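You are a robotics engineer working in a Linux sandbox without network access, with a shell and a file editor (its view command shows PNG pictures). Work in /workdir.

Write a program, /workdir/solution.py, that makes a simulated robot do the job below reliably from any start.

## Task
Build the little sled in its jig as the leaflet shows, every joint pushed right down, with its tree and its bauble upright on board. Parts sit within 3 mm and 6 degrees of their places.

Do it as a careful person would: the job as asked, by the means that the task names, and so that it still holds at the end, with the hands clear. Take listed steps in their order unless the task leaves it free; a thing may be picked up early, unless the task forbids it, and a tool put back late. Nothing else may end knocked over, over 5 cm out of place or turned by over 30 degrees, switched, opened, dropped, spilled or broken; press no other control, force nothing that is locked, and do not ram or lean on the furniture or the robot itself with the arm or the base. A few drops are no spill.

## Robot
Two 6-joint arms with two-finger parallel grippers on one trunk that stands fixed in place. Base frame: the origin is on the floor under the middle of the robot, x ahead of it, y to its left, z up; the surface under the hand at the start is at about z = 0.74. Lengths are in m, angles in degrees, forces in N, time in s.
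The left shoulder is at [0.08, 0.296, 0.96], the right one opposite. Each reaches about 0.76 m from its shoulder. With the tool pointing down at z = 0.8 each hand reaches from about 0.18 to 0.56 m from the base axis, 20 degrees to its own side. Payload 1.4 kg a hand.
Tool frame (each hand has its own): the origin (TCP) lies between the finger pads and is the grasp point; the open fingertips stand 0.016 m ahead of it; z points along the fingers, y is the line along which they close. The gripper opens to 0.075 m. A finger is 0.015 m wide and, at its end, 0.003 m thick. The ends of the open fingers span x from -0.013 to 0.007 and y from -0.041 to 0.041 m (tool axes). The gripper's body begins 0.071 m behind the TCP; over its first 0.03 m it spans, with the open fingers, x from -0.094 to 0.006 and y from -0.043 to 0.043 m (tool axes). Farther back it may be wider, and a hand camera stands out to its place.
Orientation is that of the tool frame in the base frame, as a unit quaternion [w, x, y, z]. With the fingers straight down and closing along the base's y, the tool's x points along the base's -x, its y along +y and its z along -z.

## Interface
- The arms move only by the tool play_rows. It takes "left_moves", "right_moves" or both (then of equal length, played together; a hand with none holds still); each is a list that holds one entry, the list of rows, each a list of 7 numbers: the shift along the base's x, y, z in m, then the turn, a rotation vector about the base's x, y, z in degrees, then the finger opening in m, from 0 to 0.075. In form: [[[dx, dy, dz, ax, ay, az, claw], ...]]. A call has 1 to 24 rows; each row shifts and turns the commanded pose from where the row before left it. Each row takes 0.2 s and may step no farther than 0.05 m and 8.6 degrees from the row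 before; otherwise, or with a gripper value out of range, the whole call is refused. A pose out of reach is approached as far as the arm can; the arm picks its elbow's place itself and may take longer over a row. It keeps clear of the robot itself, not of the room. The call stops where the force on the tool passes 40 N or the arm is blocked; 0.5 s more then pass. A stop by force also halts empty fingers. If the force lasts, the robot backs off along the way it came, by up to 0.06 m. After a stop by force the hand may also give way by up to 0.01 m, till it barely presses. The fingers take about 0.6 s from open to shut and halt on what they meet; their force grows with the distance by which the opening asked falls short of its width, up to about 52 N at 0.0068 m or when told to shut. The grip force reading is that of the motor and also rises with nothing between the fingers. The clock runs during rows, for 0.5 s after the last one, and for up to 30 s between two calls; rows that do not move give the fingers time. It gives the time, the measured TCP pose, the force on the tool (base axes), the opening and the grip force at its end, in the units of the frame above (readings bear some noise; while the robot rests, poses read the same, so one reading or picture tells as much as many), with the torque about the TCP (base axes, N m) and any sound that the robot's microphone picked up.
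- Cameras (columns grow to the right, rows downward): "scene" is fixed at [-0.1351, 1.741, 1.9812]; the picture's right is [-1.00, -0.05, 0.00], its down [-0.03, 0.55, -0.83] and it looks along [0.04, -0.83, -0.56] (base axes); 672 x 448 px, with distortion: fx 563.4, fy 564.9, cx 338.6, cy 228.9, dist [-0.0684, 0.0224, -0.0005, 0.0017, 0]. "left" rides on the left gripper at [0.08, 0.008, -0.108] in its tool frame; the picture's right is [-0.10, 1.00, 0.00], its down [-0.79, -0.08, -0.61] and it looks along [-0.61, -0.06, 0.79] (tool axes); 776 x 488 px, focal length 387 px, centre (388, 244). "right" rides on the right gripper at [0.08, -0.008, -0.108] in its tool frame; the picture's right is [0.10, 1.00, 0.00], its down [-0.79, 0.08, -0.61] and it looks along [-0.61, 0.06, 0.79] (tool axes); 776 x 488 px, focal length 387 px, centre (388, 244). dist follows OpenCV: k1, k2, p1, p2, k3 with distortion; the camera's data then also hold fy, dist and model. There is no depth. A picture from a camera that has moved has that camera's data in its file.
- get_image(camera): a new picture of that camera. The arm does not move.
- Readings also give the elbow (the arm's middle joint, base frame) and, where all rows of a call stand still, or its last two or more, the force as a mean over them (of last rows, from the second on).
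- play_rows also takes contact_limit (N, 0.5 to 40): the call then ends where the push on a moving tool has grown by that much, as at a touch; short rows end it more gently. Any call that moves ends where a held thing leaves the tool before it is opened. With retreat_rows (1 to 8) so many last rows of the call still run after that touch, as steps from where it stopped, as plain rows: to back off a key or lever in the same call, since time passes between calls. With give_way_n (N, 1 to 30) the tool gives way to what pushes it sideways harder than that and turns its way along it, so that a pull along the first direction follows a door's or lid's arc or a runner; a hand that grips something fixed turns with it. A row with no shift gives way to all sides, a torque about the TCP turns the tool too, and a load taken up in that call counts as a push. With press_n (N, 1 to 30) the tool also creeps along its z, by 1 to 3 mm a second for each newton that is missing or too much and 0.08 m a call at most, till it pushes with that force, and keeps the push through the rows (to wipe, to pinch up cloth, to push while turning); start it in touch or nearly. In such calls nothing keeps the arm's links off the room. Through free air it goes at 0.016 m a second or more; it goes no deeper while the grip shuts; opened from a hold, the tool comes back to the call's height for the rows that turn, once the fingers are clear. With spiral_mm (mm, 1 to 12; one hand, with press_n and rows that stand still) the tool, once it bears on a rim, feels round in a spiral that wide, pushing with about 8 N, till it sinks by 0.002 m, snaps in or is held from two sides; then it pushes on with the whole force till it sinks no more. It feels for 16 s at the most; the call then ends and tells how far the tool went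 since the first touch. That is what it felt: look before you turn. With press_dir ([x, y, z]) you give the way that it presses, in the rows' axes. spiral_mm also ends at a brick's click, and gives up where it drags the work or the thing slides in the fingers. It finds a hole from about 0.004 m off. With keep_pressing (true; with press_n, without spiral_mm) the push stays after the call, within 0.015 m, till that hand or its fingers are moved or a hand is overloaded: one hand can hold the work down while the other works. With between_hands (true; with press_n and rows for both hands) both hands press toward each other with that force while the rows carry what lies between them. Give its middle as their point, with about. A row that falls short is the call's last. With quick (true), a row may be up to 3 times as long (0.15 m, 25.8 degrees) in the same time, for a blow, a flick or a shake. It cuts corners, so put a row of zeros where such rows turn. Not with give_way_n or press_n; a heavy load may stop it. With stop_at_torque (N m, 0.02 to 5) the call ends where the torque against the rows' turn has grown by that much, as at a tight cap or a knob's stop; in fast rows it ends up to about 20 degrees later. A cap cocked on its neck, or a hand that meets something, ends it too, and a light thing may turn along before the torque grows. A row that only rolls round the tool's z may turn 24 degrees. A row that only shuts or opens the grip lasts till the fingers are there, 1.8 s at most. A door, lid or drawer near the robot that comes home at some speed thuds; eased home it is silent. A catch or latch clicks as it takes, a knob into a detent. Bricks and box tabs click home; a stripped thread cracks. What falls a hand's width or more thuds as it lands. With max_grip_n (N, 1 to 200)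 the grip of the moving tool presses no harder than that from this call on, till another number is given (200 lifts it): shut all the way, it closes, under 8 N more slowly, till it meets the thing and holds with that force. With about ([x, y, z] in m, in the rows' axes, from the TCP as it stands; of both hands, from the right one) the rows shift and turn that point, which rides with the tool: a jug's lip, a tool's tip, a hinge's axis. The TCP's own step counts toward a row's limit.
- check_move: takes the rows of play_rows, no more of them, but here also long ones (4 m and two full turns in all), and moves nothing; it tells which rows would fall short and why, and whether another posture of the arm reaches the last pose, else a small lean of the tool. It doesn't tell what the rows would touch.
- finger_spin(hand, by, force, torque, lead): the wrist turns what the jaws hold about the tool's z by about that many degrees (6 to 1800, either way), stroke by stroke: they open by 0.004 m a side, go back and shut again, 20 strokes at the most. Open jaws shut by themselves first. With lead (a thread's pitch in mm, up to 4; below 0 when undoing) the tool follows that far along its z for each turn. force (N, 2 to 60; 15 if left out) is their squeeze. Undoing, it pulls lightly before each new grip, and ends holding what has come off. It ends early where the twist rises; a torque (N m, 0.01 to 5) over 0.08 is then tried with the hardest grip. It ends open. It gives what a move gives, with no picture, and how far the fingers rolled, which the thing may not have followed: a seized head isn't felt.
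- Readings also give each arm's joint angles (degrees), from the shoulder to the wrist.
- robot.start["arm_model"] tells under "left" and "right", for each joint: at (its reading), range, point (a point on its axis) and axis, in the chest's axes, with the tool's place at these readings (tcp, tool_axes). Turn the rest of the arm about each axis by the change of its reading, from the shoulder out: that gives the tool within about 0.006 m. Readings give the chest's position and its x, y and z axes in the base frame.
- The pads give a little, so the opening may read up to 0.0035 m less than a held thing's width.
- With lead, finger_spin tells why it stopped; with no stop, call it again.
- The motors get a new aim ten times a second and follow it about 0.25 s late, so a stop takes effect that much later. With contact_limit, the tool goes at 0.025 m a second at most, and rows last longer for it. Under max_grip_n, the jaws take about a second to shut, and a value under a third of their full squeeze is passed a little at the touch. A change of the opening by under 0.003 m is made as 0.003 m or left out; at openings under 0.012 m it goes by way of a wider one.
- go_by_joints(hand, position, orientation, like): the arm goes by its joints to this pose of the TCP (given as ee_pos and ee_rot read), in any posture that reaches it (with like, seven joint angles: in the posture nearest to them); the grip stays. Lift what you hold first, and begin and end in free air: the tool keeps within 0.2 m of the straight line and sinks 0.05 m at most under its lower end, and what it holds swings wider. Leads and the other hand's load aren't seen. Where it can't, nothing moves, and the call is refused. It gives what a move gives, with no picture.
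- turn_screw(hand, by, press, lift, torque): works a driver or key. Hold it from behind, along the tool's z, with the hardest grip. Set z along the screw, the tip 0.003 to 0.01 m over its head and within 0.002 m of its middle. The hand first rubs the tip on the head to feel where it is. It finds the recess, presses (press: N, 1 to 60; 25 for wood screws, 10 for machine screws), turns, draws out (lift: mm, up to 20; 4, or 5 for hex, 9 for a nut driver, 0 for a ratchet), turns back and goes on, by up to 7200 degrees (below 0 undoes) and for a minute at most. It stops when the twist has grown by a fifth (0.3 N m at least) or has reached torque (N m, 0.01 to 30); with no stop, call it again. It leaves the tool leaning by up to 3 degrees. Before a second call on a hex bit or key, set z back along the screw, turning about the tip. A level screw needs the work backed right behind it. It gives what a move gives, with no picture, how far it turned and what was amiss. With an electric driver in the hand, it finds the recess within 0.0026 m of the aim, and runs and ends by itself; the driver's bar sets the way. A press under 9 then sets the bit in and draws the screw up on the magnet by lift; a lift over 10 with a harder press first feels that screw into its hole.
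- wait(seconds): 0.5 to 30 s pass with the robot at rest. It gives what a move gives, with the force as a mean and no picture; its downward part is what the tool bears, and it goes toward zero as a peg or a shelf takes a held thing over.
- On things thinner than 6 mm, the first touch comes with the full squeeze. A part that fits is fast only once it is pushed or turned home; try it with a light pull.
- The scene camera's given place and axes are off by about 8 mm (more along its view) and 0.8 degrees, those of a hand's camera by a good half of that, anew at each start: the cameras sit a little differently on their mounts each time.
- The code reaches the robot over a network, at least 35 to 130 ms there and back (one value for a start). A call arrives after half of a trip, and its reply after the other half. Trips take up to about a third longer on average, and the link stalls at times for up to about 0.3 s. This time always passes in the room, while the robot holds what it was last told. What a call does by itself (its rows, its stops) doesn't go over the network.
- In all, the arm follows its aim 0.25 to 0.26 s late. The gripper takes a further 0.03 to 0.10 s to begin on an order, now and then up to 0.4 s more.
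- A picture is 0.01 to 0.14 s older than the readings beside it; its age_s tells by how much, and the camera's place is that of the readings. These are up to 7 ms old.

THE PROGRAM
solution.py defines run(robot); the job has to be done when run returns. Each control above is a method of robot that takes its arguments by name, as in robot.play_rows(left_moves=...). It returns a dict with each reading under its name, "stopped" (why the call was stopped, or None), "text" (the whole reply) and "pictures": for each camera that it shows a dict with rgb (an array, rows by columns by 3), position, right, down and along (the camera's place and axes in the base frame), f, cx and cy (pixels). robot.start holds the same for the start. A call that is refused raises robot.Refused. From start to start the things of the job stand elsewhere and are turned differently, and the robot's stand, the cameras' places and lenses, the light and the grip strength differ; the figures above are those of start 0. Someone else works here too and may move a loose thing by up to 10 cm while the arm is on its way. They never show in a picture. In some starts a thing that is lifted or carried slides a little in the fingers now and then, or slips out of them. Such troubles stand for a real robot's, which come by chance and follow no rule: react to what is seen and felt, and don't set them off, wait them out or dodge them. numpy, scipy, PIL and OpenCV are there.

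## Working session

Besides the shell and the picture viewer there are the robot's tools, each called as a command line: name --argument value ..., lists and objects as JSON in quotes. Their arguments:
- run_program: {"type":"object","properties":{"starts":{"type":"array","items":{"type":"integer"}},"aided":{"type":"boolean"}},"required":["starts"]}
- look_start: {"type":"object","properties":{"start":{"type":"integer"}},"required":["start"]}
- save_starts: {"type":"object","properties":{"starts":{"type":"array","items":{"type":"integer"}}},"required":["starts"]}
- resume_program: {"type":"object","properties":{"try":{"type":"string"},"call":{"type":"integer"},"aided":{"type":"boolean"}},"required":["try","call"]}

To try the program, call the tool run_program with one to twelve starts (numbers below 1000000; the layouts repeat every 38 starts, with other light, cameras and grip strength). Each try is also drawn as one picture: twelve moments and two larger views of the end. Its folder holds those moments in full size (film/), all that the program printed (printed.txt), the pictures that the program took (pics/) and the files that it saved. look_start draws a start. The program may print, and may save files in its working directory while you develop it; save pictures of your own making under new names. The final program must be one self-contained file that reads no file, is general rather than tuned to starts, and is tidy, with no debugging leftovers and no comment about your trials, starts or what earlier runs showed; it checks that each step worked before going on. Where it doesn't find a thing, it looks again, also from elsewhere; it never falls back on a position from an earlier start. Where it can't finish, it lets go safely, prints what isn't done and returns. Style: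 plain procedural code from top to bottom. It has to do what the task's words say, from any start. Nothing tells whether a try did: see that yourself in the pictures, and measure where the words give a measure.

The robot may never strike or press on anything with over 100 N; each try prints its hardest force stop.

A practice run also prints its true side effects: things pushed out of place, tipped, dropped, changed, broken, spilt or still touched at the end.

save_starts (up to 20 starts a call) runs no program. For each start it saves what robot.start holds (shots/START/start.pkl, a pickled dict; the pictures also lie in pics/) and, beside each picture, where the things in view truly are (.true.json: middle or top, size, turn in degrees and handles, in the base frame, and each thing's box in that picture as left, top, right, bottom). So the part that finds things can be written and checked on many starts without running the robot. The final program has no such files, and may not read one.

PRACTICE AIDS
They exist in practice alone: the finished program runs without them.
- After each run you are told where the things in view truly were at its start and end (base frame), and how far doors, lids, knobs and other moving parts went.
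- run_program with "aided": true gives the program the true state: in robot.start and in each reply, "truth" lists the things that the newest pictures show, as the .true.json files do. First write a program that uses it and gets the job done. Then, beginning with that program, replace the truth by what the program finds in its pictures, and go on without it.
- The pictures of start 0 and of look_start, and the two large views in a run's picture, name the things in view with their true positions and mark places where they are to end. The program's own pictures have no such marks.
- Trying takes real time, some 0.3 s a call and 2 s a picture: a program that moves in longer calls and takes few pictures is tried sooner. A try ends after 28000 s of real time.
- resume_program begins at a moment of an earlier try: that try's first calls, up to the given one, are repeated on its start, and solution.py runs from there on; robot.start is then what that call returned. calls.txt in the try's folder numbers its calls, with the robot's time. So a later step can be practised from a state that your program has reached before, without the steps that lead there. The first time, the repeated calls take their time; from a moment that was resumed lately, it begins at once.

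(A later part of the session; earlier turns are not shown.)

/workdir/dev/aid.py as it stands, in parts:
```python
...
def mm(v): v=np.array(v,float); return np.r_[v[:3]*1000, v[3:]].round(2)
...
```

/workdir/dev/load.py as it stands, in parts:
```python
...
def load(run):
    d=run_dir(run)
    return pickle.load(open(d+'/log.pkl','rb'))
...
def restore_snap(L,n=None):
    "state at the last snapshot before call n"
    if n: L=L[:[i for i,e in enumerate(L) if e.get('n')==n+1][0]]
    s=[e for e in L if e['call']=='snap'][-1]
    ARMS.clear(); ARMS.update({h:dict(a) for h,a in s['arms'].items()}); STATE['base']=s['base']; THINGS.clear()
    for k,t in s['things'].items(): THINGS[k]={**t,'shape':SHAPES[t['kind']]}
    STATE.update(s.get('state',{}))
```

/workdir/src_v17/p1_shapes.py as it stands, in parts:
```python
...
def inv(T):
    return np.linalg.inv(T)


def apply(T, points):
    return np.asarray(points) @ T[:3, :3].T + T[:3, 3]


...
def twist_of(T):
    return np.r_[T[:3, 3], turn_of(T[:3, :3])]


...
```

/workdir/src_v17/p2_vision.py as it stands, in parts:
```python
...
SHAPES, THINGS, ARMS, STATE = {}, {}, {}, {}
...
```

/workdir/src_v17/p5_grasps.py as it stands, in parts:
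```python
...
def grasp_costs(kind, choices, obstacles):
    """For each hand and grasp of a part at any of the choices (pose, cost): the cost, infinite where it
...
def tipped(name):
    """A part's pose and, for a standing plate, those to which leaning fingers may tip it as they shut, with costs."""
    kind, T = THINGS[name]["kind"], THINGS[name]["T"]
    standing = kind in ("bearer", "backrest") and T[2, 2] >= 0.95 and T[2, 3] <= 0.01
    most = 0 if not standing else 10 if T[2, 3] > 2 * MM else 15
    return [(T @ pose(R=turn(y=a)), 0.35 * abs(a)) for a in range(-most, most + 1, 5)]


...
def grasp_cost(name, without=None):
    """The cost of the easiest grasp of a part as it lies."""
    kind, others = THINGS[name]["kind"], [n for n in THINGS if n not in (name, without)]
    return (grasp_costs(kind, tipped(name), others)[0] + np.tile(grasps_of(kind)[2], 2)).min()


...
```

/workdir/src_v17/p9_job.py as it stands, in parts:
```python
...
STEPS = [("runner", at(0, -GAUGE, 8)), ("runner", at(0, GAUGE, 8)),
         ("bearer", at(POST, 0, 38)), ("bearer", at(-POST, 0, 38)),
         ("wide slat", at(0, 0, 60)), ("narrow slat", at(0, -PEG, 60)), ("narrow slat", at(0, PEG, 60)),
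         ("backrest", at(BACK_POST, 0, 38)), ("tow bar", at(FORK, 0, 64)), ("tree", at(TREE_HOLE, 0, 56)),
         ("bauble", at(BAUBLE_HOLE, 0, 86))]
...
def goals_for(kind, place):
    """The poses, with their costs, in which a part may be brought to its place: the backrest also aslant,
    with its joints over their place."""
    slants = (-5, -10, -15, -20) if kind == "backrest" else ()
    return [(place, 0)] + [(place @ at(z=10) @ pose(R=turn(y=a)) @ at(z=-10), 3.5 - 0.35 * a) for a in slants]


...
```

```bash
cd /workdir; cat src/p3_arms.py src/p4_routes.py
```

```text
# ---------------------------------------------------------------- the arms
# Joints: turn, shoulder, elbow, wrist pitch, wrist side, roll. An arm's readings miss the true grip
# by a "bias" that a Kalman filter learns from the pictures: a shift of the shoulder, a twist of the
# tool, joint offsets, sag under gravity and a passing error in each joint.

SHOULDERS = {"left": np.array([0.06, 0.3, 0.96]), "right": np.array([0.06, -0.3, 0.96])}
LINKS = np.array([(0, 0, 0), (0.02, 0, 0), (0, 0, 0.264), (0.245, 0, 0.06), (0.074, 0, 0), (0, 0, 0)])
JOINT_AXES = np.eye(3)[[2, 1, 1, 1, 2, 0]]
JOINT_SIGNS = {"left": (-1, 1, 1, 1, 1, -1), "right": (1, 1, 1, 1, -1, 1)}
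TOOL = pose((0.1663, 0, -0.044), turn(y=90))
LIMITS = np.array([(-140, 140), (-88, 118), (-62, 85), (-88, 88), (-88, 88), (-118, 118)])
STIFFNESS, FLEX, SLACK = np.array([80, 80, 80, 10, 10, 10]), 0.075, np.array([0.15, 0.35, 0.25, 0.2, 0.2, 0.25])
SHIFT, TWIST, OFFSET, SAG, PASSING = slice(0, 3), slice(3, 9), slice(9, 15), slice(15, 21), slice(21, 27)
BIAS_SD = np.r_[[0.008] * 3, [0.005] * 3, [2.0] * 3, 1.5, [1.0] * 5, [0.3] * 6, [0.15] * 3, [0.3] * 3]


def joint_frames(hand, q):
    frames = [pose(SHOULDERS[hand])]
    for link, R in zip(LINKS, Rotation.from_rotvec(JOINT_AXES * q[:, None], degrees=True).as_matrix()):
        frames.append(frames[-1] @ pose(link, R))
    return np.array(frames[1:] + [frames[-1] @ TOOL])


def joints_for(hand, T):
    """Joint angles for tool poses in the base frame, and how many degrees the tightest joint has left."""
    W = T @ inv(TOOL)
    x, y, z = np.moveaxis(W[..., :3, 3] - SHOULDERS[hand], -1, 0)
    yaw = np.arctan2(y, x)
    c, s = np.cos(yaw)[..., None], np.sin(yaw)[..., None]
    ahead, aside = c * W[..., 0, :3] + s * W[..., 1, :3], c * W[..., 1, :3] - s * W[..., 0, :3]
    pitch = np.arctan2(-W[..., 2, 0], ahead[..., 0])
    out, up = np.hypot(x, y) - LINKS[1, 0] - LINKS[4, 0] * np.cos(pitch), z + LINKS[4, 0] * np.sin(pitch)
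    upper, fore = norm(LINKS[2:4])
    bend = np.arccos(((out ** 2 + up ** 2 - upper ** 2 - fore ** 2) / (2 * upper * fore)).clip(-1, 1))
    shoulder = np.arctan2(out, up) - np.arctan2(fore * np.sin(bend), upper + fore * np.cos(bend))
    elbow = bend - np.arctan2(LINKS[3, 0], LINKS[3, 2])
    q = np.degrees(np.stack([yaw, shoulder, elbow, pitch - shoulder - elbow, np.arcsin(aside[..., 0].clip(-1, 1)),
                             np.arctan2(-aside[..., 2], aside[..., 1])], -1))
    return q, np.minimum(q - LIMITS[:, 0], LIMITS[:, 1] - q).min(-1)


def joint_errors(hand, q, bias):
    frames = joint_frames(hand, q)
    masses = ((2, 1.0, frames[2, :3, 3]), (3, 0.8, frames[3, :3, 3]), (6, 0.8, apply(frames[5], (0.06, 0, 0))))
    load = [sum(mass * np.cross(p - frames[i, :3, 3], -9.8 * UP) @ frames[i, :3, :3] @ JOINT_AXES[i]
                for last, mass, p in masses if i < last) for i in range(6)]
    return bias[OFFSET] + bias[SAG] * load + bias[PASSING]


def true_pose(hand, q, bias):
    T = joint_frames(hand, q + joint_errors(hand, q, bias))[-1]
    return STATE["base"] @ shifted(T, bias[SHIFT]) @ twist(bias[TWIST])


def rough_joints(hand, T):
    """Joints and their margin for world poses of the grip, with the joint errors of the present posture."""
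    arm = ARMS[hand]
    q, margin = joints_for(hand, pose(-arm["bias"][SHIFT]) @ inv(STATE["base"]) @ T @ inv(twist(arm["bias"][TWIST])))
    q = q - joint_errors(hand, arm["joints"], arm["bias"])
    return q, np.minimum(margin, np.minimum(q - LIMITS[:, 0], LIMITS[:, 1] - q).min(-1))


def posture_for(hand, T):
    """What the joints read when the grip is at the world pose T."""
    arm, q = ARMS[hand], rough_joints(hand, T)[0]
    return q + joint_errors(hand, arm["joints"], arm["bias"]) - joint_errors(hand, q, arm["bias"])


def reading_for(hand, T):
    return joint_frames(hand, posture_for(hand, T))[-1]


def bias_rows(hand, q):
    bias = ARMS[hand]["bias"]
    back = inv(true_pose(hand, q, bias))
    return np.array([twist_of(back @ true_pose(hand, q, bias + step)) / step.max() for step in np.diag(BIAS_SD) / 20]).T


def learn(view):
    """Takes the fitted pose of a view's hand into its arm's bias."""
    hand, arm = view["hand"], ARMS[view["hand"]]
    J = bias_rows(hand, view["joints"])
    prior = J @ arm["covariance"] @ J.T
    gain = arm["covariance"] @ J.T @ inv(prior)
    for _ in range(2):
        arm["bias"] = arm["bias"] + gain @ twist_of(inv(true_pose(hand, view["joints"], arm["bias"])) @ view["T"])
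    arm["covariance"] = arm["covariance"] - gain @ (prior - view["covariance"]) @ gain.T
    arm["T"] = true_pose(hand, arm["joints"], arm["bias"])


def forget(hand, q_before, q):
    """The passing errors fade as the arm moves."""
    arm, kept = ARMS[hand], np.ones(len(BIAS_SD))
    kept[PASSING] = np.exp(-(norm(q - q_before) + 0.3) / 20)
    arm["bias"] = arm["bias"] * kept
    arm["covariance"] = arm["covariance"] * np.outer(kept, kept) + np.diag((1 - kept ** 2) * BIAS_SD ** 2)


def read_pose(hand, reply):
    q = (np.delete(reply[hand + "_joint angles"], 2) - (0, 0, 90, 0, 90, 0)) * JOINT_SIGNS[hand]
    return pose(reply[hand + "_ee_pos"], joint_frames(hand, q)[-1, :3, :3])


def take_readings(reply):
    """A loaded joint bends beyond its motor, by a share of what that motor lags behind its command."""
    for hand, arm in ARMS.items():
        read = read_pose(hand, reply)
        q = (1 + FLEX) * joints_for(hand, read)[0] - FLEX * joints_for(hand, arm["aim"])[0]
        forget(hand, arm.get("joints", q), q)
        arm.update(read=read, joints=q, T=true_pose(hand, q, arm["bias"]), width=reply[hand + "_width"],
                   squeeze=reply[hand + "_finger_force"],
                   force=STATE["base"][:3, :3] @ reply.get(hand + "_mean force", reply[hand + "_contact_force"]))


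def set_up(robot):
    SHAPES.update(make_shapes())
    STATE.update(robot=robot, base=pose(-TABLE * UP), built={})
    for hand in HANDS:
        ARMS[hand] = {"bias": np.zeros(len(BIAS_SD)), "covariance": np.diag(BIAS_SD ** 2), "claw": OPEN,
                      "aim": read_pose(hand, robot.start), "holds": None, "adrift": False}
    take_readings(robot.start)
    for hand, arm in ARMS.items():
        picture = robot.start["pictures"][hand]
        axes = Rotation.from_matrix(np.array([picture[key] for key in ("right", "down", "along")]).T).as_matrix()
        arm["camera"] = inv(arm["read"]) @ pose(picture["position"], axes)


def expect(view):
    """Puts a view where its arm's readings and bias say that it was taken."""
    arm, J = ARMS[view["hand"]], bias_rows(view["hand"], view["joints"])
    view["T"] = true_pose(view["hand"], view["joints"], arm["bias"])
    view["prior"] = view["covariance"] = J @ arm["covariance"] @ J.T
    return view


def look(hand):
    return expect(make_view(hand, STATE["robot"].get_image(camera=hand)["pictures"][hand]))


# ---------------------------------------------------------------- moving

TABLE, OPEN = 0.74, 0.075


def play(hand, aims, claw=None, rest=0, stride=0.045, swing=8.0, **options):
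    """Takes the commanded pose (base frame) through the aims. Returns why it fell short, if it did."""
    arm, rows, last = ARMS[hand], [], ARMS[hand]["aim"]
    arm["claw"] = arm["claw"] if claw is None else float(np.clip(claw, 0, OPEN))
    for aim in aims:
        step, last = gap(last, aim), aim
        count = int(max(norm(step[:3]) / stride, norm(step[3:]) / swing)) + 1
        rows += [[*step / count, arm["claw"]]] * count
    rows = np.array(rows + [[0] * 6 + [arm["claw"]]] * rest)
    for some in np.split(rows, range(24, len(rows), 24)):
        reply = STATE["robot"].play_rows(**{hand + "_moves": [some.tolist()]}, **options)
        short = re.search(r"out of reach.*row (\d+):.*short by ([\d.]+) m", reply["text"])
        if short:
            some, arm["adrift"] = some[:int(short[1])], True
            some[-1] *= max(1 - float(short[2]) / max(norm(some[-1, :3]), 1e-6), 0)
        for row in some:
            arm["aim"] = pose(arm["aim"][:3, 3] + row[:3], turn(*row[3:6]) @ arm["aim"][:3, :3])
        if reply["stopped"]:
            arm["aim"], arm["adrift"] = read_pose(hand, reply), True
        take_readings(reply)
        if reply["stopped"] or short:
            return reply["stopped"] or "out of reach"
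    return None


def glide(hand, T, **options):
    return play(hand, [reading_for(hand, T)], **options)


def resync(hand):
    """In free air the command leads each joint by no more than its friction."""
    arm = ARMS[hand]
    q = joints_for(hand, arm["read"])[0]
    arm.update(aim=joint_frames(hand, q + (joints_for(hand, arm["aim"])[0] - q).clip(-SLACK, SLACK))[-1], adrift=False)


def swing_through(hand, postures):
    """Moves the joints evenly from posture to posture, pausing at each."""
    start, aims = joints_for(hand, ARMS[hand]["aim"])[0], []
    for end in postures:
        steps = np.linspace(start, end, int(abs(end - start).max() / 5) + 2)
        aims += [joint_frames(hand, q)[-1] for q in (*steps[1:], end)]
        start = end
    stopped = play(hand, aims)
    if not stopped:
        resync(hand)
    return stopped


def nudge(hand, T):
    """Moves the command by what the grip still lacks of T, without letting it run far ahead of a hand that is
    held up. The shoulder moves in jerks, so it is left alone where the other joints can make up for it."""
    arm = ARMS[hand]
    frames, miss = joint_frames(hand, arm["joints"]), posture_for(hand, T) - arm["joints"]
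    axes = np.einsum("ijk,ik->ij", frames[:6, :3, :3], JOINT_AXES)
    J = (np.c_[np.radians(np.cross(axes, frames[6, :3, 3] - frames[:6, :3, 3])), axes] / spread(0.3, 0.5, 0.8)).T
    step = np.linalg.lstsq(J * (1, 0, 1, 1, 1, 1), J @ miss, rcond=None)[0]
    step = miss if norm(J @ (step - miss)) > 1.2 else 0.85 * step
    lead = joints_for(hand, arm["aim"])[0] - arm["joints"]
    lead *= min(0.014 / max(norm(gap(frames[-1], arm["aim"])[:3]), 1e-6), 1)
    return play(hand, [joint_frames(hand, arm["joints"] + lead + step)[-1]], rest=1, stride=0.015)


def wander(hand, T):
    """By how much the grip's height strays from move to move at T: the straighter the arm, the more."""
    return MM / np.sin(np.radians(np.clip(rough_joints(hand, T)[0][2] + 76, 18, 90)))


def miss_of(hand, T):
    """How far the grip is from T; its height and its turn count less."""
    return norm(gap(ARMS[hand]["T"], T) * (1, 1, 0.6 * MM / wander(hand, T), 0.5 * MM, 0.5 * MM, 0.5 * MM))


def settle(hand, T, within=0.8 * MM, floor=-np.inf):
    """Glides to T and works off what the joints' friction leaves, more easily content with each try.
    It gives up once the grip has dipped under the floor's height."""
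    for i in range(7):
        if miss_of(hand, T) < within * (1 + 0.2 * i) or i and ARMS[hand]["T"][2, 3] < floor:
            break
        chance = 2 * (wander(hand, T) - MM)
        stopped = nudge(hand, shifted(T, 0.6 * UP * np.clip(ARMS[hand]["T"][2, 3] - T[2, 3], -chance, chance)))
        if stopped:
            return stopped
    return None


def loaded_aim(hand, T, force, point):
    """The command under which the arm, held at T, bears on a point with a force (both in the world frame)."""
    bias, q = ARMS[hand]["bias"], posture_for(hand, T)
    frames = STATE["base"] @ pose(bias[SHIFT]) @ joint_frames(hand, q + joint_errors(hand, q, bias))[:6]
    torque = (np.cross(point - frames[:, :3, 3], force) * np.einsum("ijk,ik->ij", frames[:, :3, :3], JOINT_AXES)).sum(1)
    return joint_frames(hand, q + np.degrees(torque / STIFFNESS) * (1 + FLEX))[-1]


def relax(hand):
    """Takes the load off an arm that bears on something."""
    arm = ARMS[hand]
    play(hand, [arm["read"]], stride=0.012, rest=3)
    for _ in range(4):
        if arm["adrift"] and norm(arm["force"]) > 6:
            eased = loaded_aim(hand, arm["T"], 0.7 * arm["force"], arm["T"][:3, 3])
            play(hand, [eased @ inv(arm["read"]) @ arm["aim"]], stride=0.012, rest=3)

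# ---------------------------------------------------------------- keeping clear

TRUNK = np.array([[(-0.3, -0.42, 0), (0.172, 0.42, 0.858)], [(-0.3, -0.08, 0), (0, 0.08, 2)]])
ARM_GAP, PATH_GAP = 0.065, 0.025


def moved_balls(T, balls):
    """Balls (centre, radius) carried by one pose or by a stack of poses."""
    centres = balls[:, :3] @ np.swapaxes(T[..., :3, :3], -1, -2) + T[..., None, :3, 3]
    return np.concatenate([centres, np.broadcast_to(balls[:, 3:], (*centres.shape[:-1], 1))], -1)


def shape_balls(shape, T):
    balls = np.c_[shape["point"][::5], np.full(len(shape["point"][::5]), MM)]
    return moved_balls(T, np.r_[balls, [[0, 0, 0, shape["ball"]]]] if "ball" in shape else balls)


def hand_balls(hand):
    """The gripper with what it holds, in the grip's frame."""
    arm = ARMS[hand]
    balls, held = gripper_balls(max(arm["width"], arm["claw"])), THINGS.get(arm["holds"])
    return np.r_[balls, shape_balls(held["shape"], held["in_hand"])] if held else balls


def link_balls(hand, q):
    """The shoulder's foot and the upper arm (9 balls), then the forearm."""
    frames = joint_frames(hand, q)
    shoulder, elbow, wrist = frames[1:4, :3, 3]
    centres = np.r_[np.linspace(shoulder - (0.01, 0, 0.1), shoulder, 3), np.linspace(shoulder, elbow, 6),
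                    np.linspace(apply(frames[2], (0, 0, 0.06)), wrist, 6)]
    return moved_balls(STATE["base"], np.c_[centres, np.full(15, 0.045)])


def arm_balls(hand, q=None):
    q = ARMS[hand]["joints"] if q is None else q
    return np.r_[link_balls(hand, q), moved_balls(true_pose(hand, q, ARMS[hand]["bias"]), hand_balls(hand))]


def ball_gap(first, second):
    return (cdist(first[:, :3], second[:, :3]) - first[:, 3:] - second[:, 3]).min()


def clearance(balls, names=None, table=True):
    """Least distance of each set of balls from the table, the trunk and the things that stand about."""
    P = balls[..., :3].reshape(-1, 3)
    in_base = apply(inv(STATE["base"]), P)
    distance = np.min([P[:, 2] + (not table), *[norm(in_base - in_base.clip(*box)) for box in TRUNK]], 0)
    for name in THINGS if names is None else names:
        if not THINGS[name]["hand"]:
            distance = np.minimum(distance, distance_to(THINGS[name]["shape"], THINGS[name]["T"], P, 0.075))
    return (distance.reshape(balls.shape[:-1]) - balls[..., 3]).min(-1)


def path_is_clear(hand, postures, others, caution):
    """Whether an even swing through the postures keeps off the room, the arm itself and the given balls.
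    Where it passes close to something, it is looked at in finer steps."""
    knots = np.r_[0, np.cumsum(abs(np.diff(postures, axis=0)).max(1) + 1e-6)]
    samples, carried, bias = np.r_[np.arange(0, knots[-1], 2.5), knots], hand_balls(hand), ARMS[hand]["bias"]
    for _ in range(2):
        samples = np.unique(samples)
        steps = np.array([np.interp(samples, knots, angles) for angles in np.transpose(postures)]).T
        links = np.array([link_balls(hand, q) for q in steps])
        hands = moved_balls(np.array([true_pose(hand, q, bias) for q in steps]), carried)
        room = clearance(np.concatenate([links[:, 9:], hands], 1))
        way = np.r_[0, np.cumsum(norm(np.diff(hands[:, 0, :3], axis=0)))]
        need = np.minimum(room[0] + 0.15 * way, room[-1] + 0.15 * (way[-1] - way)).clip(0, PATH_GAP) * caution - 2 * MM
        if (room < np.minimum(need, room[0] - 2 * MM + 0.05 * way)).any():
            return False
        close = np.minimum(room[:-1], room[1:]) < 0.018
        samples = np.r_[samples, np.linspace(samples[:-1], samples[1:], 7)[1:-1, close].ravel()]
    for limit, gaps in ((0.005, [ball_gap(a[:9], b[::3]) for a, b in zip(links, hands)]),
                        (ARM_GAP, [ball_gap(np.r_[a, b[::3]], others) for a, b in zip(links, hands)])):
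        if min(gaps) < min(limit, gaps[0] - MM, max(gaps[-1] - MM, limit - 0.01)):
            return False
    return True


def raised(hand, T, lift):
    """The posture for T lifted by so much. Where that is out of reach, the hand falls short or the wrist gives way."""
    q = posture_for(hand, shifted(T, UP * lift))
    q += max(LIMITS[2, 0] + 5 - q[2], 0) * np.array([0, -0.49, 1, -0.51, 0, 0])
    return q.clip(LIMITS[:, 0] + 2, LIMITS[:, 1] - 2)


def route(hand, T, others):
    """Postures that take the hand to T without touching anything, or None."""
    arm, dice = ARMS[hand], np.random.default_rng(0)
    start, end = arm["joints"], posture_for(hand, T)
    if ball_gap(arm_balls(hand, end), others) < ARM_GAP - 0.012:
        return None
    ways = [[]]
    for height in (0.12, 0.17, 0.22, 0.28):
        ways.append([raised(hand, pose_, height - pose_[2, 3]) for pose_ in (arm["T"], T) if pose_[2, 3] < height])
    for _ in range(25):
        way = ways[dice.integers(2, 5)]
        via = (start + end) / 2 + dice.normal(0, 12, 6) + (0, -25, 10, 0, 0, 0)
        ways.append(way[:1] + [via.clip(LIMITS[:, 0] + 5, LIMITS[:, 1] - 5)] + way[1:])
    for caution, some in ((1, ways[:5]), (0.7, ways), (0.35, ways[:12])):
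        for way in some:
            if path_is_clear(hand, [start, *way, end], others, caution):
                return [*way, end]
    return None


def parking_pose(hand):
    side = 1 if hand == "left" else -1
    return STATE["base"] @ pose((0.3, 0.42 * side, 1.0), turn(z=25 * side) @ turn(y=-10) @ DOWNWARD)


def draw_back(hand):
    """Moves a hand that has come too near the other arm straight away from it, if there is room."""
    mine, others = arm_balls(hand), arm_balls(other_than(hand))
    nearness = np.exp(-(cdist(mine[:, :3], others[:, :3]) - mine[:, 3:] - others[:, 3]) / 0.015)
    way = unit(nearness.sum(1) @ mine[:, :3] - nearness.sum(0) @ others[:, :3])
    T = shifted(ARMS[hand]["T"], 0.04 * unit(np.r_[way[:2], max(way[2], 0)]))
    if clearance(moved_balls(T, hand_balls(hand))) > 0.005:
        glide(hand, T)


def travel(hand, T, may_park=True):
    """Brings the hand to T through free air; the other hand makes room if need be."""
    arm, other = ARMS[hand], other_than(hand)
    for _ in range(3):
        if arm["adrift"]:
            resync(hand)
        way = route(hand, T, arm_balls(other))
        stopped = swing_through(hand, way) if way else "no way"
        if not stopped or arm["holds"] and not holding(hand):
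            return not stopped
        if way or not may_park: note("travel", hand, stopped)
        if arm["adrift"]:
            resync(hand)
            draw_back(hand)
        if may_park:
            may_park = False
            travel(other, parking_pose(other), False)
        elif not way:
            break
    return False


# ---------------------------------------------------------------- places to look from

DOWNWARD = np.diag([-1.0, 1, -1])


def viewpoint(hand, target, bearing, dip, distance):
    """The grip's pose from which its camera has the target in the free half of its picture."""
    sight = turn(z=bearing) @ turn(y=dip)[:, 0]
    R = turn(z=bearing) @ turn(y=dip - 71.4) @ DOWNWARD
    return pose(target - sight * distance - R @ ARMS[hand]["camera"][:3, 3], R)


def viewpoints(hand, target, bearing, dip, others):
    """Clear poses that show the target, nearest first to the wanted bearing and dip."""
    wishes = [(abs(turned) / 25 + abs(tilted) / 12 + abs(away - 0.33) / 0.06, bearing + turned, dip + tilted, away)
              for turned in range(-90, 91, 15) for tilted in (0, 10, 20, 30) for away in (0.28, 0.33, 0.39, 0.46)]
    poses = np.array([viewpoint(hand, target, *wish[1:]) for wish in sorted(wishes)])
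    postures, margins = rough_joints(hand, poses)
    for T, q in zip(poses[margins > 4], postures[margins > 4]):
        balls = arm_balls(hand, q)
        if clearance(balls[9:]) > PATH_GAP and ball_gap(balls, others) > ARM_GAP + 0.01 \
                and ball_gap(balls[:9], balls[15:]) > 0.01:
            yield T
```

```bash
cd /workdir; cat dev/load.py; ls runs/074_start1019 | head -30; grep -n "plan\|TROUBLE\|SEARCH" runs/074_start1019/notes.txt | cut -c1-200; head -20 runs/074_start1019/notes.txt | cut -c1-220
```

```text
import glob,pickle,sys,time
for f in sorted(glob.glob('/workdir/src/p*.py')): exec(compile(open(f).read(),f,'exec'))
exec(compile(open('/workdir/dev/aid.py').read(),'aid','exec'))
SHAPES.update(make_shapes())
def load(run):
    d=run_dir(run)
    return pickle.load(open(d+'/log.pkl','rb'))
def restore(L,i):
    "state at the i-th picture"
    k=[j for j,e in enumerate(L) if e['call']=='view'][i]; s=L[k-2]
    ARMS.clear(); ARMS.update({h:dict(a) for h,a in s['arms'].items()}); STATE['base']=s['base']; THINGS.clear()
    for n,t in s['things'].items(): THINGS[n]={**t,'shape':SHAPES[t['kind']]}
    STATE.update(s.get('state',{})); v=dict(L[k]['view']); v.update({'rgb':cv2.imdecode(L[k]['jpg'],1)} if 'jpg' in L[k] else {}); v.update(softened(v['rgb'])); mask_fingers(v); return v

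def restore_snap(L,n=None):
    "state at the last snapshot before call n"
    if n: L=L[:[i for i,e in enumerate(L) if e.get('n')==n+1][0]]
    s=[e for e in L if e['call']=='snap'][-1]
    ARMS.clear(); ARMS.update({h:dict(a) for h,a in s['arms'].items()}); STATE['base']=s['base']; THINGS.clear()
    for k,t in s['things'].items(): THINGS[k]={**t,'shape':SHAPES[t['kind']]}
    STATE.update(s.get('state',{}))
bearer_1_end.jpg
bearer_1_in.jpg
bearer_1_over.jpg
bearer_2_end.jpg
bearer_2_in.jpg
bearer_2_over.jpg
calls.txt
film
film.png
log.pkl
narrow_slat_1_end.jpg
narrow_slat_1_in.jpg
narrow_slat_1_over.jpg
notes.txt
pics
printed.txt
runner_1_end.jpg
runner_1_in.jpg
runner_1_over.jpg
runner_2_end.jpg
runner_2_in.jpg
runner_2_over.jpg
solution.py
wide_slat_end.jpg
wide_slat_in.jpg
wide_slat_over.jpg
21:32 runner 2 plan ('right', True, '1.5', '8') [50.5 -40.0 47.6 0.0 -20.0 0.0]
39:96 runner 1 plan ('right', True, '4.1', '8') [-54.0 40.0 47.8 23.5 -0.0 -178.5]
61:170 bearer 1 plan ('right', True, '5.0', '8') [52.5 -8.0 64.5 27.4 -27.4 86.9]
87:251 bearer 2 plan ('right', True, '2.1', '8') [-52.5 -2.0 58.6 15.7 -15.7 89.0]
113:329 wide slat plan ('right', True, '1.4', '32') [0.0 0.0 73.0 0.0 0.0 0.0]
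131:384 narrow slat 1 plan ('right', True, '1.7', '20') [-0.9 -42.0 73.0 0.0 -5.0 0.0]
148:432 narrow slat 2 plan None None
32 sightings ['r', 'l', 'r', 'r', 'r']
32 guess leaflet 1.78
32 guess rack 1.44
32 guess ornament rack 1.51
32 guess wide slat 1.25
32 guess narrow slat 1 1.35
32 guess narrow slat 2 1.11
32 guess slat rest 1.83
32 guess runner 1 1.35
32 guess runner 2 1.3
32 guess backrest 1.33
32 guess bearer 1 1.17
32 guess bearer 2 1.19
32 guess tow bar 0.476
32 guess bauble 0.424
32 guess tree 0.656
32 guess tow bar 0.476
32 guess bauble 0.424
32 guess tree 0.656
32 survey 513 jig [461.3 -275.6 -45.0] missing ['tow bar', 'tree', 'bauble']
```

```bash
cd /workdir; grep -n "plan\|TROUBLE\|SEARCH\|FAULT\|again\|poke [lr]\|FIN" runs/074_start1078/notes.txt | cut -c1-200
```

```text
20:39 bauble plan ('right', False, '18.7', '45') [51.1 -119.6 39.1 7.8 -44.5 19.0]
28:73 runner 2 plan ('left', True, '3.5', '8') [-54.5 -40.0 47.6 0.0 -20.0 0.0]
46:130 runner 1 plan ('left', True, '2.9', '8') [-53.5 40.0 47.9 0.0 -10.0 0.0]
61:174 bearer 1 plan ('left', True, '8.1', '8') [43.3 0.0 78.1 -0.0 -35.0 -0.0]
88:255 bearer 2 plan ('left', True, '1.5', '8') [-52.5 1.0 58.9 -7.8 -7.8 -89.8]
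111:327 wide slat plan ('left', True, '4.1', '32') [-5.7 0.0 71.2 -0.0 -35.0 0.0]
131:394 narrow slat 1 plan ('left', True, '3.7', '20') [-5.0 -42.0 71.7 -0.0 -30.0 -0.0]
150:450 narrow slat 2 plan ('right', True, '11.0', '20') [-11.5 42.0 71.0 -0.0 -55.0 0.0]
173:523 backrest plan ('left', True, '21.7', '8') [69.0 1.0 104.3 -23.3 -7.8 87.0]
196:603 backrest poke left 45 3.86 0
199:630 backrest poke left 45 3.88 0
202:655 backrest poke left 45 3.88 0
205:686 backrest poke left 45 3.88 0
210:715 FAULT ['backrest'] ['wide slat']
213:721 FAULT ['backrest'] ['runner 2', 'runner 1', 'wide slat', 'narrow slat 1', 'narrow slat 2']
216:749 backrest poke left 45 3.87 11.8
219:777 backrest again None
222:783 FAULT ['backrest'] ['runner 2', 'runner 1', 'wide slat', 'narrow slat 1', 'narrow slat 2']
225:811 backrest poke left 45 3.89 9.16
228:840 backrest again None
231:847 FAULT ['backrest'] ['runner 2', 'runner 1', 'wide slat', 'narrow slat 1', 'narrow slat 2']
232:847 tow bar plan ('right', False, '20.1', '12') [-174.9 74.2 26.6 20.9 -36.2 57.5]
240:880 tow bar plan ('left', True, '1.9', '13') [-115.5 0.0 74.0 0.0 -0.0 -90.0]
261:950 FAULT ['backrest'] ['wide slat']
264:956 FAULT ['backrest'] ['runner 2', 'runner 1', 'wide slat', 'narrow slat 1', 'narrow slat 2']
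267:983 backrest plan None None
268:985 FIN ['backrest not fitted', 'tree not fitted', 'bauble not fitted'] 1766
```

```bash
cd /workdir; cat > /tmp/a1.py <<'EOF'
exec(open('/workdir/dev/load.py').read())
L=load((74,1019)); restore_snap(L,433)
for n,t in THINGS.items(): print(n, mm(twist_of(t['T'])))
name='narrow slat 2'; kind='narrow slat'
others=[n for n in THINGS if n!=name]
print('base', mm(twist_of(STATE['base'])))
print('in base', apply(inv(STATE['base']),THINGS[name]['T'][:3,3]))
s,_=grasp_costs(kind,tipped(name),others); print('start',np.isfinite(s).sum(), s.min())
s0,_=grasp_costs(kind,tipped(name),()); print('start free',np.isfinite(s0).sum(), s0.min())
place=STEPS[6][1]
e,_=grasp_costs(kind,goals_for(kind,place),others); print('end',np.isfinite(e).sum(), e.min())
for n in others: print(n, grasp_cost(name,n))
EOF
python3 /tmp/a1.py; sed -n 173,268p runs/074_start1078/notes.txt | cut -c1-230
```

```text
jig [ 0. -0.  0. -0.  0.  0.]
leaflet [185.65 -35.5   -0.05   0.31   0.26  -5.39]
rack [  3.12 204.12  -0.43  -0.19   0.01  -8.9 ]
ornament rack [  51.83 -200.13    0.47   -0.24   -0.4    -0.09]
wide slat [-0.46  0.09 60.32  0.03  0.16 -0.11]
narrow slat 1 [ -0.19 -41.77  66.55   0.25 179.81  -0.97]
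narrow slat 2 [-71.07 -93.51   1.27  -0.42   1.09   0.73]
slat rest [ -72.73 -155.36   -1.26    0.42   -0.61    0.75]
runner 1 [-0.97 39.88  7.9   0.01  0.02  0.03]
runner 2 [  0.05 -40.01   7.8   -0.13   0.02  -0.01]
backrest [ 73.79 236.01   3.83   0.16   0.15  -8.86]
bearer 1 [51.59 -0.09 38.06 -0.22  0.3   0.4 ]
bearer 2 [ -53.45    0.11   38.3    -2.57   -0.13 -179.62]
base [-521.2  -131.02 -740.      0.      0.     44.97]
in base [ 0.34497287 -0.29158591  0.74127223]
start 0 inf
start free 300 0.5289585976637156
end 884 0.6788630821916504
jig inf
leaflet inf
rack inf
ornament rack inf
wide slat inf
narrow slat 1 inf
slat rest 3.1094074347239395
runner 1 inf
runner 2 inf
backrest inf
bearer 1 inf
bearer 2 inf
523 backrest plan ('left', True, '21.7', '8') [69.0 1.0 104.3 -23.3 -7.8 87.0]
527 pick backrest 0.96 [-0.2 -0.2 0.1 -0.7 0.6 -0.2] [-8.1 -6.0 49.8 0.1 -0.9 -0.2]
529 pick backrest 0.96 [-0.1 -0.1 0.2 -0.8 0.6 -0.2] [-3.6 -0.3 19.2 0.2 0.5 -0.1]
533 pick backrest 0.97 [-0.3 -0.7 0.3 -0.8 0.5 -0.3] [1.1 1.1 2.9 0.3 -0.2 0.2]
535 width 0.007 49.4 [0.4 0.8 -0.4 -0.2 0.2 0.2]
543 held backrest 0.83 [-0.5 -0.1 -0.6 0.7 -1.4 0.4]
547 over backrest 0.82 miss [-0.2 -0.4 -1.3 0.0 0.1 -0.1]
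550 down [2.2 -0.0 22.9 -0.1 -0.1 0.1] 3
552    feel [0.0 0.0 1.5] [1.6 -0.8 23.0] [-0.3 -0.1 -0.2] [-0.3 -0.4 0.3] [-0.3 -0.1 0.2] [-0.4 -0.3 0.2] 0.79 
555    feel [0.0 0.0 1.5] [-1.8 2.7 15.6] [0.4 0.8 0.3] [-0.1 -0.7 0.3] [-0.2 -0.3 0.5] [-0.3 -0.5 0.3] 0.75 
557    drive [0.0 0.0 0.0] 1 [-2.1 2.4 15.5] [0.3 0.8 -0.1] [-0.1 -0.7 0.3] [-0.2 -0.3 0.5] [-0.3 -0.6 0.4] 0.75 
560    drive [0.5 -1.3 -2.0] 1 [-2.0 2.0 15.3] [0.3 0.6 -0.2] [0.1 -1.0 0.6] [-0.0 -0.6 0.2] [-0.1 -0.8 0.6] 0.73 
563    drive [1.1 -2.2 -3.5] 1 [-1.7 1.9 15.3] [0.3 0.3 -0.2] [0.3 -1.0 0.6] [0.2 -0.7 0.2] [0.2 -0.9 0.8] 0.72 
566    drive [1.7 -3.2 -5.2] 1 [-1.4 1.6 15.3] [0.4 0.2 -0.3] [0.6 -1.3 0.9] [0.4 -0.9 -0.0] [0.7 -0.9 1.1] 0.74 
569    drive [2.0 -4.2 -7.1] 1 [-1.3 1.2 15.0] [0.5 0.2 -0.3] [0.7 -1.4 0.9] [0.5 -1.1 -0.1] [0.6 -1.1 1.3] 0.76 
572    drive [2.5 -5.4 -9.3] 1 [-2.1 -0.8 10.6] [0.3 0.4 -0.5] [0.1 -0.9 0.3] [0.2 -0.4 0.7] [-0.0 -0.6 0.4] 0.77 
575    drive [3.3 -0.1 -9.3] 1 [-1.8 -0.6 10.7] [0.3 0.2 -0.4] [0.3 -0.8 0.3] [0.2 -0.3 0.7] [0.1 -0.5 0.4] 0.77 
578    drive [4.5 0.0 -11.8] 3 [-1.5 -0.7 10.6] [0.2 0.6 0.0] [0.4 -1.0 0.4] [0.4 -0.5 0.6] [0.4 -0.5 0.5] 0.77 
581    drive [5.5 0.0 -14.6] 3 [-1.3 0.9 10.4] [0.5 0.5 0.2] [0.8 0.2 0.4] [0.6 0.6 1.2] [0.5 0.2 0.1] 0.75 
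584    drive [6.0 -0.6 -17.9] 3 [0.1 -10.1 10.8] [-2.1 0.1 -1.3] [1.5 -3.5 1.3] [1.5 -3.0 -0.4] [1.5 -2.5 2.3] 0.44 
587    drive [2.3 4.5 -21.6] 3 [-1.2 -2.7 11.8] [1.4 0.1 0.3] [0.1 -1.1 1.1] [0.4 -0.7 1.6] [0.1 -0.7 1.3] 0.64 
590    drive [5.1 15.1 -21.6] 1 [0.1 -0.6 12.3] [2.4 -0.2 0.6] [0.7 0.1 1.0] [1.0 0.5 2.0] [0.1 0.3 1.0] 0.71 
593    drive [1.6 3.1 -21.6] 1 [-0.5 -1.5 12.2] [2.8 -0.3 0.3] [0.5 -0.7 1.1] [1.0 -0.3 1.8] [0.3 -0.1 1.0] 0.70 
603 backrest poke left 45 3.86 0
621 down [-1.1 0.9 -1.4 0.0 -0.0 0.1] 2
624    poke [0.0 0.0 4.0] [1.8 1.5 8.5] [-0.5 -14.0 -1.3] [-1.7 0.6 1.3] [-1.7 0.1 1.0] [-1.2 0.3 1.5] 0.39  [-9.8 6.1 -20.9]
630 backrest poke left 45 3.88 0
646 down [-0.6 1.1 -1.1 -0.1 0.3 0.1] 3
649    poke [0.0 0.0 4.0] [1.6 1.8 9.4] [0.2 -14.7 -0.9] [-1.5 0.6 1.3] [-1.5 0.4 0.9] [-1.3 0.4 1.6] 0.39  [-9.7 6.8 -20.8]
655 backrest poke left 45 3.88 0
677 down [-0.3 0.1 -3.3 -0.2 -0.3 0.1] 5
680    poke [0.0 0.0 4.0] [1.2 0.8 10.4] [-0.3 -15.8 -0.5] [-1.3 0.0 1.3] [-1.3 -0.1 0.7] [-1.1 -0.1 1.9] 0.41  [-8.3 6.8 -21.4]
686 backrest poke left 45 3.88 0
705 down [0.5 -0.1 -1.8 -0.3 -0.6 0.0] 4
708    poke [0.0 0.0 4.0] [1.2 2.2 13.9] [1.1 -17.8 -0.4] [-1.4 0.5 1.1] [-1.3 0.3 0.7] [-1.1 0.3 1.5] 0.39  [-9.3 5.5 -20.8]
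715 sled r2(0.0 0.4 0.6 -0.1 -1.0 0.2|0.9) r1(-0.6 0.1 0.5 3.0 -0.5 -0.0|0.7) b1(-0.5 -0.3 0.8 -0.3 -0.3 -0.4|0.7) b2(-1.0 -0.1 -0.0 0.1 -0.1 -0.1|0.8) wt(-1.3 -0.0 1.6 1.5 -1.3 0.1|0.8) n1(-1.3 0.1 0.9 0.9 -0.9 0.0|0.9) n2(-0.4 2
715 true rr(-0.1 -1.0 2.4|3) rr(-1.1 -1.0 1.4|2) br(-1.5 -1.0 1.0|1) br(-0.5 -1.0 4.0|4) bt(-20.5 -1.0 9.0|39) nt(-2.0 -1.0 2.0|2) nt(-1.0 -1.0 4.0|3) wt(-1.0 -1.0 3.0|2)
715 FAULT ['backrest'] ['wide slat']
721 sled r2(0.0 0.3 0.8 1.1 -1.0 0.1|0.9) r1(0.1 -0.2 0.9 1.5 -1.1 0.1|0.8) b1(-0.1 -0.8 2.3 0.7 -0.6 -0.5|0.7) b2(-0.8 -0.5 0.1 0.2 -0.3 -0.3|0.8) wt(-1.4 -0.9 2.0 0.8 -1.7 -0.3|0.9) n1(-1.4 -0.8 1.5 0.6 -1.2 -0.2|0.9) n2(-1.2 -1
721 true rr(-0.1 -1.0 2.4|3) rr(-1.1 -1.0 1.4|2) br(-1.5 -1.0 1.0|1) br(-0.5 -1.0 4.0|4) bt(-20.5 -1.0 9.0|39) nt(-2.0 -1.0 2.0|2) nt(-1.0 -1.0 4.0|3) wt(-1.0 -1.0 3.0|2)
721 FAULT ['backrest'] ['runner 2', 'runner 1', 'wide slat', 'narrow slat 1', 'narrow slat 2']
721 guess backrest 0.182
748 guess backrest 0.644
749 backrest poke left 45 3.87 11.8
769 down [-0.4 0.6 -2.9 -0.1 -0.5 0.1] 6
772    poke [0.0 0.0 4.0] [-1.1 0.9 2.1] [2.2 -4.9 -3.5] [-1.5 -0.1 1.4] [-1.4 -0.1 0.9] [-1.3 -0.1 1.9] 0.30  [-11.8 17.2 -27.2]
777 backrest again None
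783 sled r2(0.1 0.3 0.9 0.9 -1.1 0.2|0.9) r1(0.4 -0.2 1.1 0.8 -1.6 -0.0|0.8) b1(0.2 -0.9 1.9 0.1 -0.4 -0.9|0.6) b2(-0.8 -0.6 0.2 0.2 -0.2 -0.2|0.8) wt(-1.4 -0.9 2.1 0.9 -1.7 -0.2|0.9) n1(-1.4 -0.8 1.5 0.6 -1.1 -0.2|0.9) n2(-1.4 -1
783 true rr(-0.1 -1.0 2.4|3) rr(-1.1 -1.0 1.4|2) br(-1.5 -1.0 1.0|1) br(-1.5 -1.0 5.0|4) bt(-21.5 -1.0 8.0|41) nt(-2.0 -1.0 2.0|2) nt(-1.0 -1.0 4.0|3) wt(-2.0 -1.0 3.0|2)
783 FAULT ['backrest'] ['runner 2', 'runner 1', 'wide slat', 'narrow slat 1', 'narrow slat 2']
783 guess backrest 0
810 guess backrest 0.588
811 backrest poke left 45 3.89 9.16
832 down [-0.1 -0.4 1.5 0.2 -0.2 -0.3] 6
835    poke [0.0 0.0 4.0] [-2.8 0.9 2.4] [1.4 -2.3 -1.4] [-1.5 0.3 1.3] [-1.5 0.2 0.9] [-1.4 -0.0 1.7] 0.28  [-14.1 14.5 -28.1]
840 backrest again None
847 sled r2(0.1 0.3 1.0 0.9 -1.1 0.2|0.9) r1(0.4 -0.2 1.1 0.8 -1.5 -0.1|0.8) b1(0.2 -0.8 2.1 0.3 -0.6 -0.7|0.6) b2(-0.8 -0.5 0.2 0.3 -0.2 -0.1|0.8) wt(-1.3 -1.0 2.1 1.0 -1.6 -0.2|0.9) n1(-1.3 -0.9 1.5 0.7 -1.0 -0.2|0.9) n2(-1.3 -1
847 true rr(-0.1 -1.0 3.4|3) rr(-1.1 -1.0 1.4|2) br(-1.5 -1.0 1.0|1) br(-1.5 -1.0 4.0|4) bt(-21.5 -1.0 8.0|42) nt(-2.0 -1.0 2.0|2) nt(-1.0 -1.0 4.0|3) wt(-2.0 -1.0 3.0|2)
847 FAULT ['backrest'] ['runner 2', 'runner 1', 'wide slat', 'narrow slat 1', 'narrow slat 2']
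847 tow bar plan ('right', False, '20.1', '12') [-174.9 74.2 26.6 20.9 -36.2 57.5]
850 pick tow bar 0.73 [2.2 0.2 -0.5 0.3 0.2 1.1] [-2.5 1.1 50.3 0.5 -0.7 -0.6]
852 pick tow bar 0.75 [3.0 0.3 -0.6 0.4 0.4 1.5] [-2.0 0.9 17.7 -0.0 0.4 -1.0]
856 pick tow bar 0.66 [2.6 0.1 -0.6 0.6 0.4 0.3] [1.4 0.1 0.9 -0.3 -0.8 1.2]
858 width 0.0108 50.1 [0.6 -0.2 2.6 -0.0 -0.1 0.5]
866 held tow bar 0.70 [1.3 -0.0 -5.2 0.5 4.9 0.5]
870 over tow bar 0.76 miss [-1.0 -1.1 -1.8 -0.0 0.1 0.1]
874 down [1.7 1.9 1.8 0.6 -0.6 -0.2] 4
880 tow bar plan ('left', True, '1.9', '13') [-115.5 0.0 74.0 0.0 -0.0 -90.0]
885 pick tow bar 0.82 [0.2 -0.8 -0.9 0.3 -0.0 -0.0] [-0.5 5.9 48.3 -0.1 -0.6 -0.4]
888 pick tow bar 0.81 [0.1 -0.6 -1.0 0.1 -0.3 -0.0] [0.3 1.2 19.9 0.3 0.7 0.1]
891 pick tow bar 0.72 [0.1 -1.6 -1.1 0.1 -0.4 -0.2] [0.4 0.7 0.8 0.2 -0.1 0.1]
892 width 0.0127 50.4 [1.1 1.4 0.8 0.3 -0.4 -0.1]
898 held tow bar 0.67 [-0.1 -0.1 -1.4 -0.1 -0.2 0.0]
905 over tow bar 0.73 miss [0.2 -0.8 -0.3 -0.4 0.0 0.0]
909 over tow bar 0.76 miss [-0.0 -0.5 -0.7 0.3 0.1 -0.3]
914 down [-0.1 -0.7 9.9 -0.3 -0.5 -0.2] 5
916    feel [0.0 0.0 1.5] [0.6 -1.1 9.5] [0.0 0.4 0.1] [-0.1 -0.1 -0.1] [-0.9 -0.3 0.2] [-5.0 -0.4 -0.7] 0.75 
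918    drive [0.0 0.0 0.0] 1 [0.2 -1.6 9.2] [-0.2 0.5 0.3] [0.2 -0.0 -0.0] [-0.7 -0.3 0.3] [-5.0 -0.4 -0.7] 0.74 
921    drive [0.5 0.6 -2.0] 1 [0.4 -1.5 9.1] [-0.1 0.8 0.1] [0.1 -0.0 0.1] [-0.7 -0.3 0.3] [-5.0 -0.4 -0.7] 0.76 
924    drive [1.6 1.4 -3.5] 1 [0.5 -1.2 8.9] [-0.1 0.8 0.0] [0.2 0.1 0.1] [-0.5 -0.3 0.3] [-5.0 -0.4 -0.7] 0.77 
927    drive [3.4 2.1 -5.2] 1 [0.6 -0.7 8.1] [0.2 1.1 0.0] [0.1 0.1 0.1] [-0.3 -0.3 0.3] [-5.0 -0.4 -0.7] 0.77 
930    drive [4.6 2.8 -7.1] 1 [0.7 -0.5 7.9] [0.1 1.2 0.0] [0.1 0.0 0.1] [-0.1 -0.3 0.3] [-5.0 -0.4 -0.7] 0.78 
933    drive [6.0 3.7 -9.3] 1 [0.3 1.9 -1.4] [-0.4 0.9 -0.2] [-0.1 -1.3 0.6] [-0.2 -0.2 0.4] [-5.0 -0.4 -0.7] 0.78 
936    drive [6.0 0.4 -9.3] 1 [0.3 1.6 -2.0] [-0.9 0.8 -0.2] [-0.1 -0.5 1.2] [-0.3 -0.2 0.5] [-5.0 -0.4 -0.7] 0.78 
939    drive [7.7 -3.2 -11.8] 1 [0.3 1.2 -2.4] [-1.5 0.9 -0.2] [-0.1 -0.5 1.2] [-0.3 -0.4 0.5] [-5.0 -0.4 -0.7] 0.76 
942    drive [11.7 -5.5 -18.0] 1 [0.3 0.4 -2.4] [-1.3 1.5 0.1] [0.3 -0.8 0.2] [-0.6 -0.3 0.4] [-5.0 -0.4 -0.7] 0.78 
950 sled r2(0.2 0.1 0.3 0.5 -0.4 0.1|0.8) r1(0.7 -0.2 -0.2 -0.2 -0.5 0.1|0.7) b1(0.6 -0.5 0.7 -0.1 -0.1 -0.2|0.7) b2(0.0 -0.3 -0.0 -0.1 0.0 -0.1|0.8) wt(-0.2 -0.5 1.0 -0.3 -1.2 -0.4|0.8) n1(-0.3 -0.5 1.1 0.2 -0.9 -0.2|0.9) n2(-0.4
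950 true rr(0.9 -1.0 2.4|3) rr(-0.1 -1.0 1.4|2) br(-0.5 -1.0 1.0|1) br(-0.5 -1.0 4.0|4) bt(-20.5 -2.0 9.0|40) nt(-1.0 -1.0 2.0|2) nt(-1.0 -1.0 3.0|3) wt(-1.0 -1.0 3.0|2) tr(-0.5 0.0 -2.0|3)
950 FAULT ['backrest'] ['wide slat']
956 sled r2(0.2 0.2 0.8 1.0 -1.0 0.1|0.9) r1(1.2 -0.3 1.1 0.6 -1.6 -0.1|0.8) b1(0.5 -1.0 2.2 0.5 -0.5 -0.7|0.7) b2(-0.1 -0.4 0.1 0.1 -0.2 -0.2|0.8) wt(-0.8 -1.0 2.0 0.8 -1.6 -0.4|0.9) n1(-0.8 -0.9 1.6 0.5 -1.1 -0.3|0.9) n2(-0.5 -1
956 true rr(0.9 -1.0 2.4|3) rr(-0.1 -1.0 1.4|2) br(-0.5 -1.0 1.0|1) br(-0.5 -1.0 4.0|4) bt(-20.5 -2.0 9.0|40) nt(-1.0 -1.0 2.0|2) nt(-1.0 -1.0 3.0|3) wt(-1.0 -1.0 3.0|2) tr(-0.5 0.0 -2.0|3)
956 FAULT ['backrest'] ['runner 2', 'runner 1', 'wide slat', 'narrow slat 1', 'narrow slat 2']
956 guess backrest 0.168
983 guess backrest 0.908
983 backrest plan None None
985 FIN ['backrest not fitted', 'tree not fitted', 'bauble not fitted'] 1766
```

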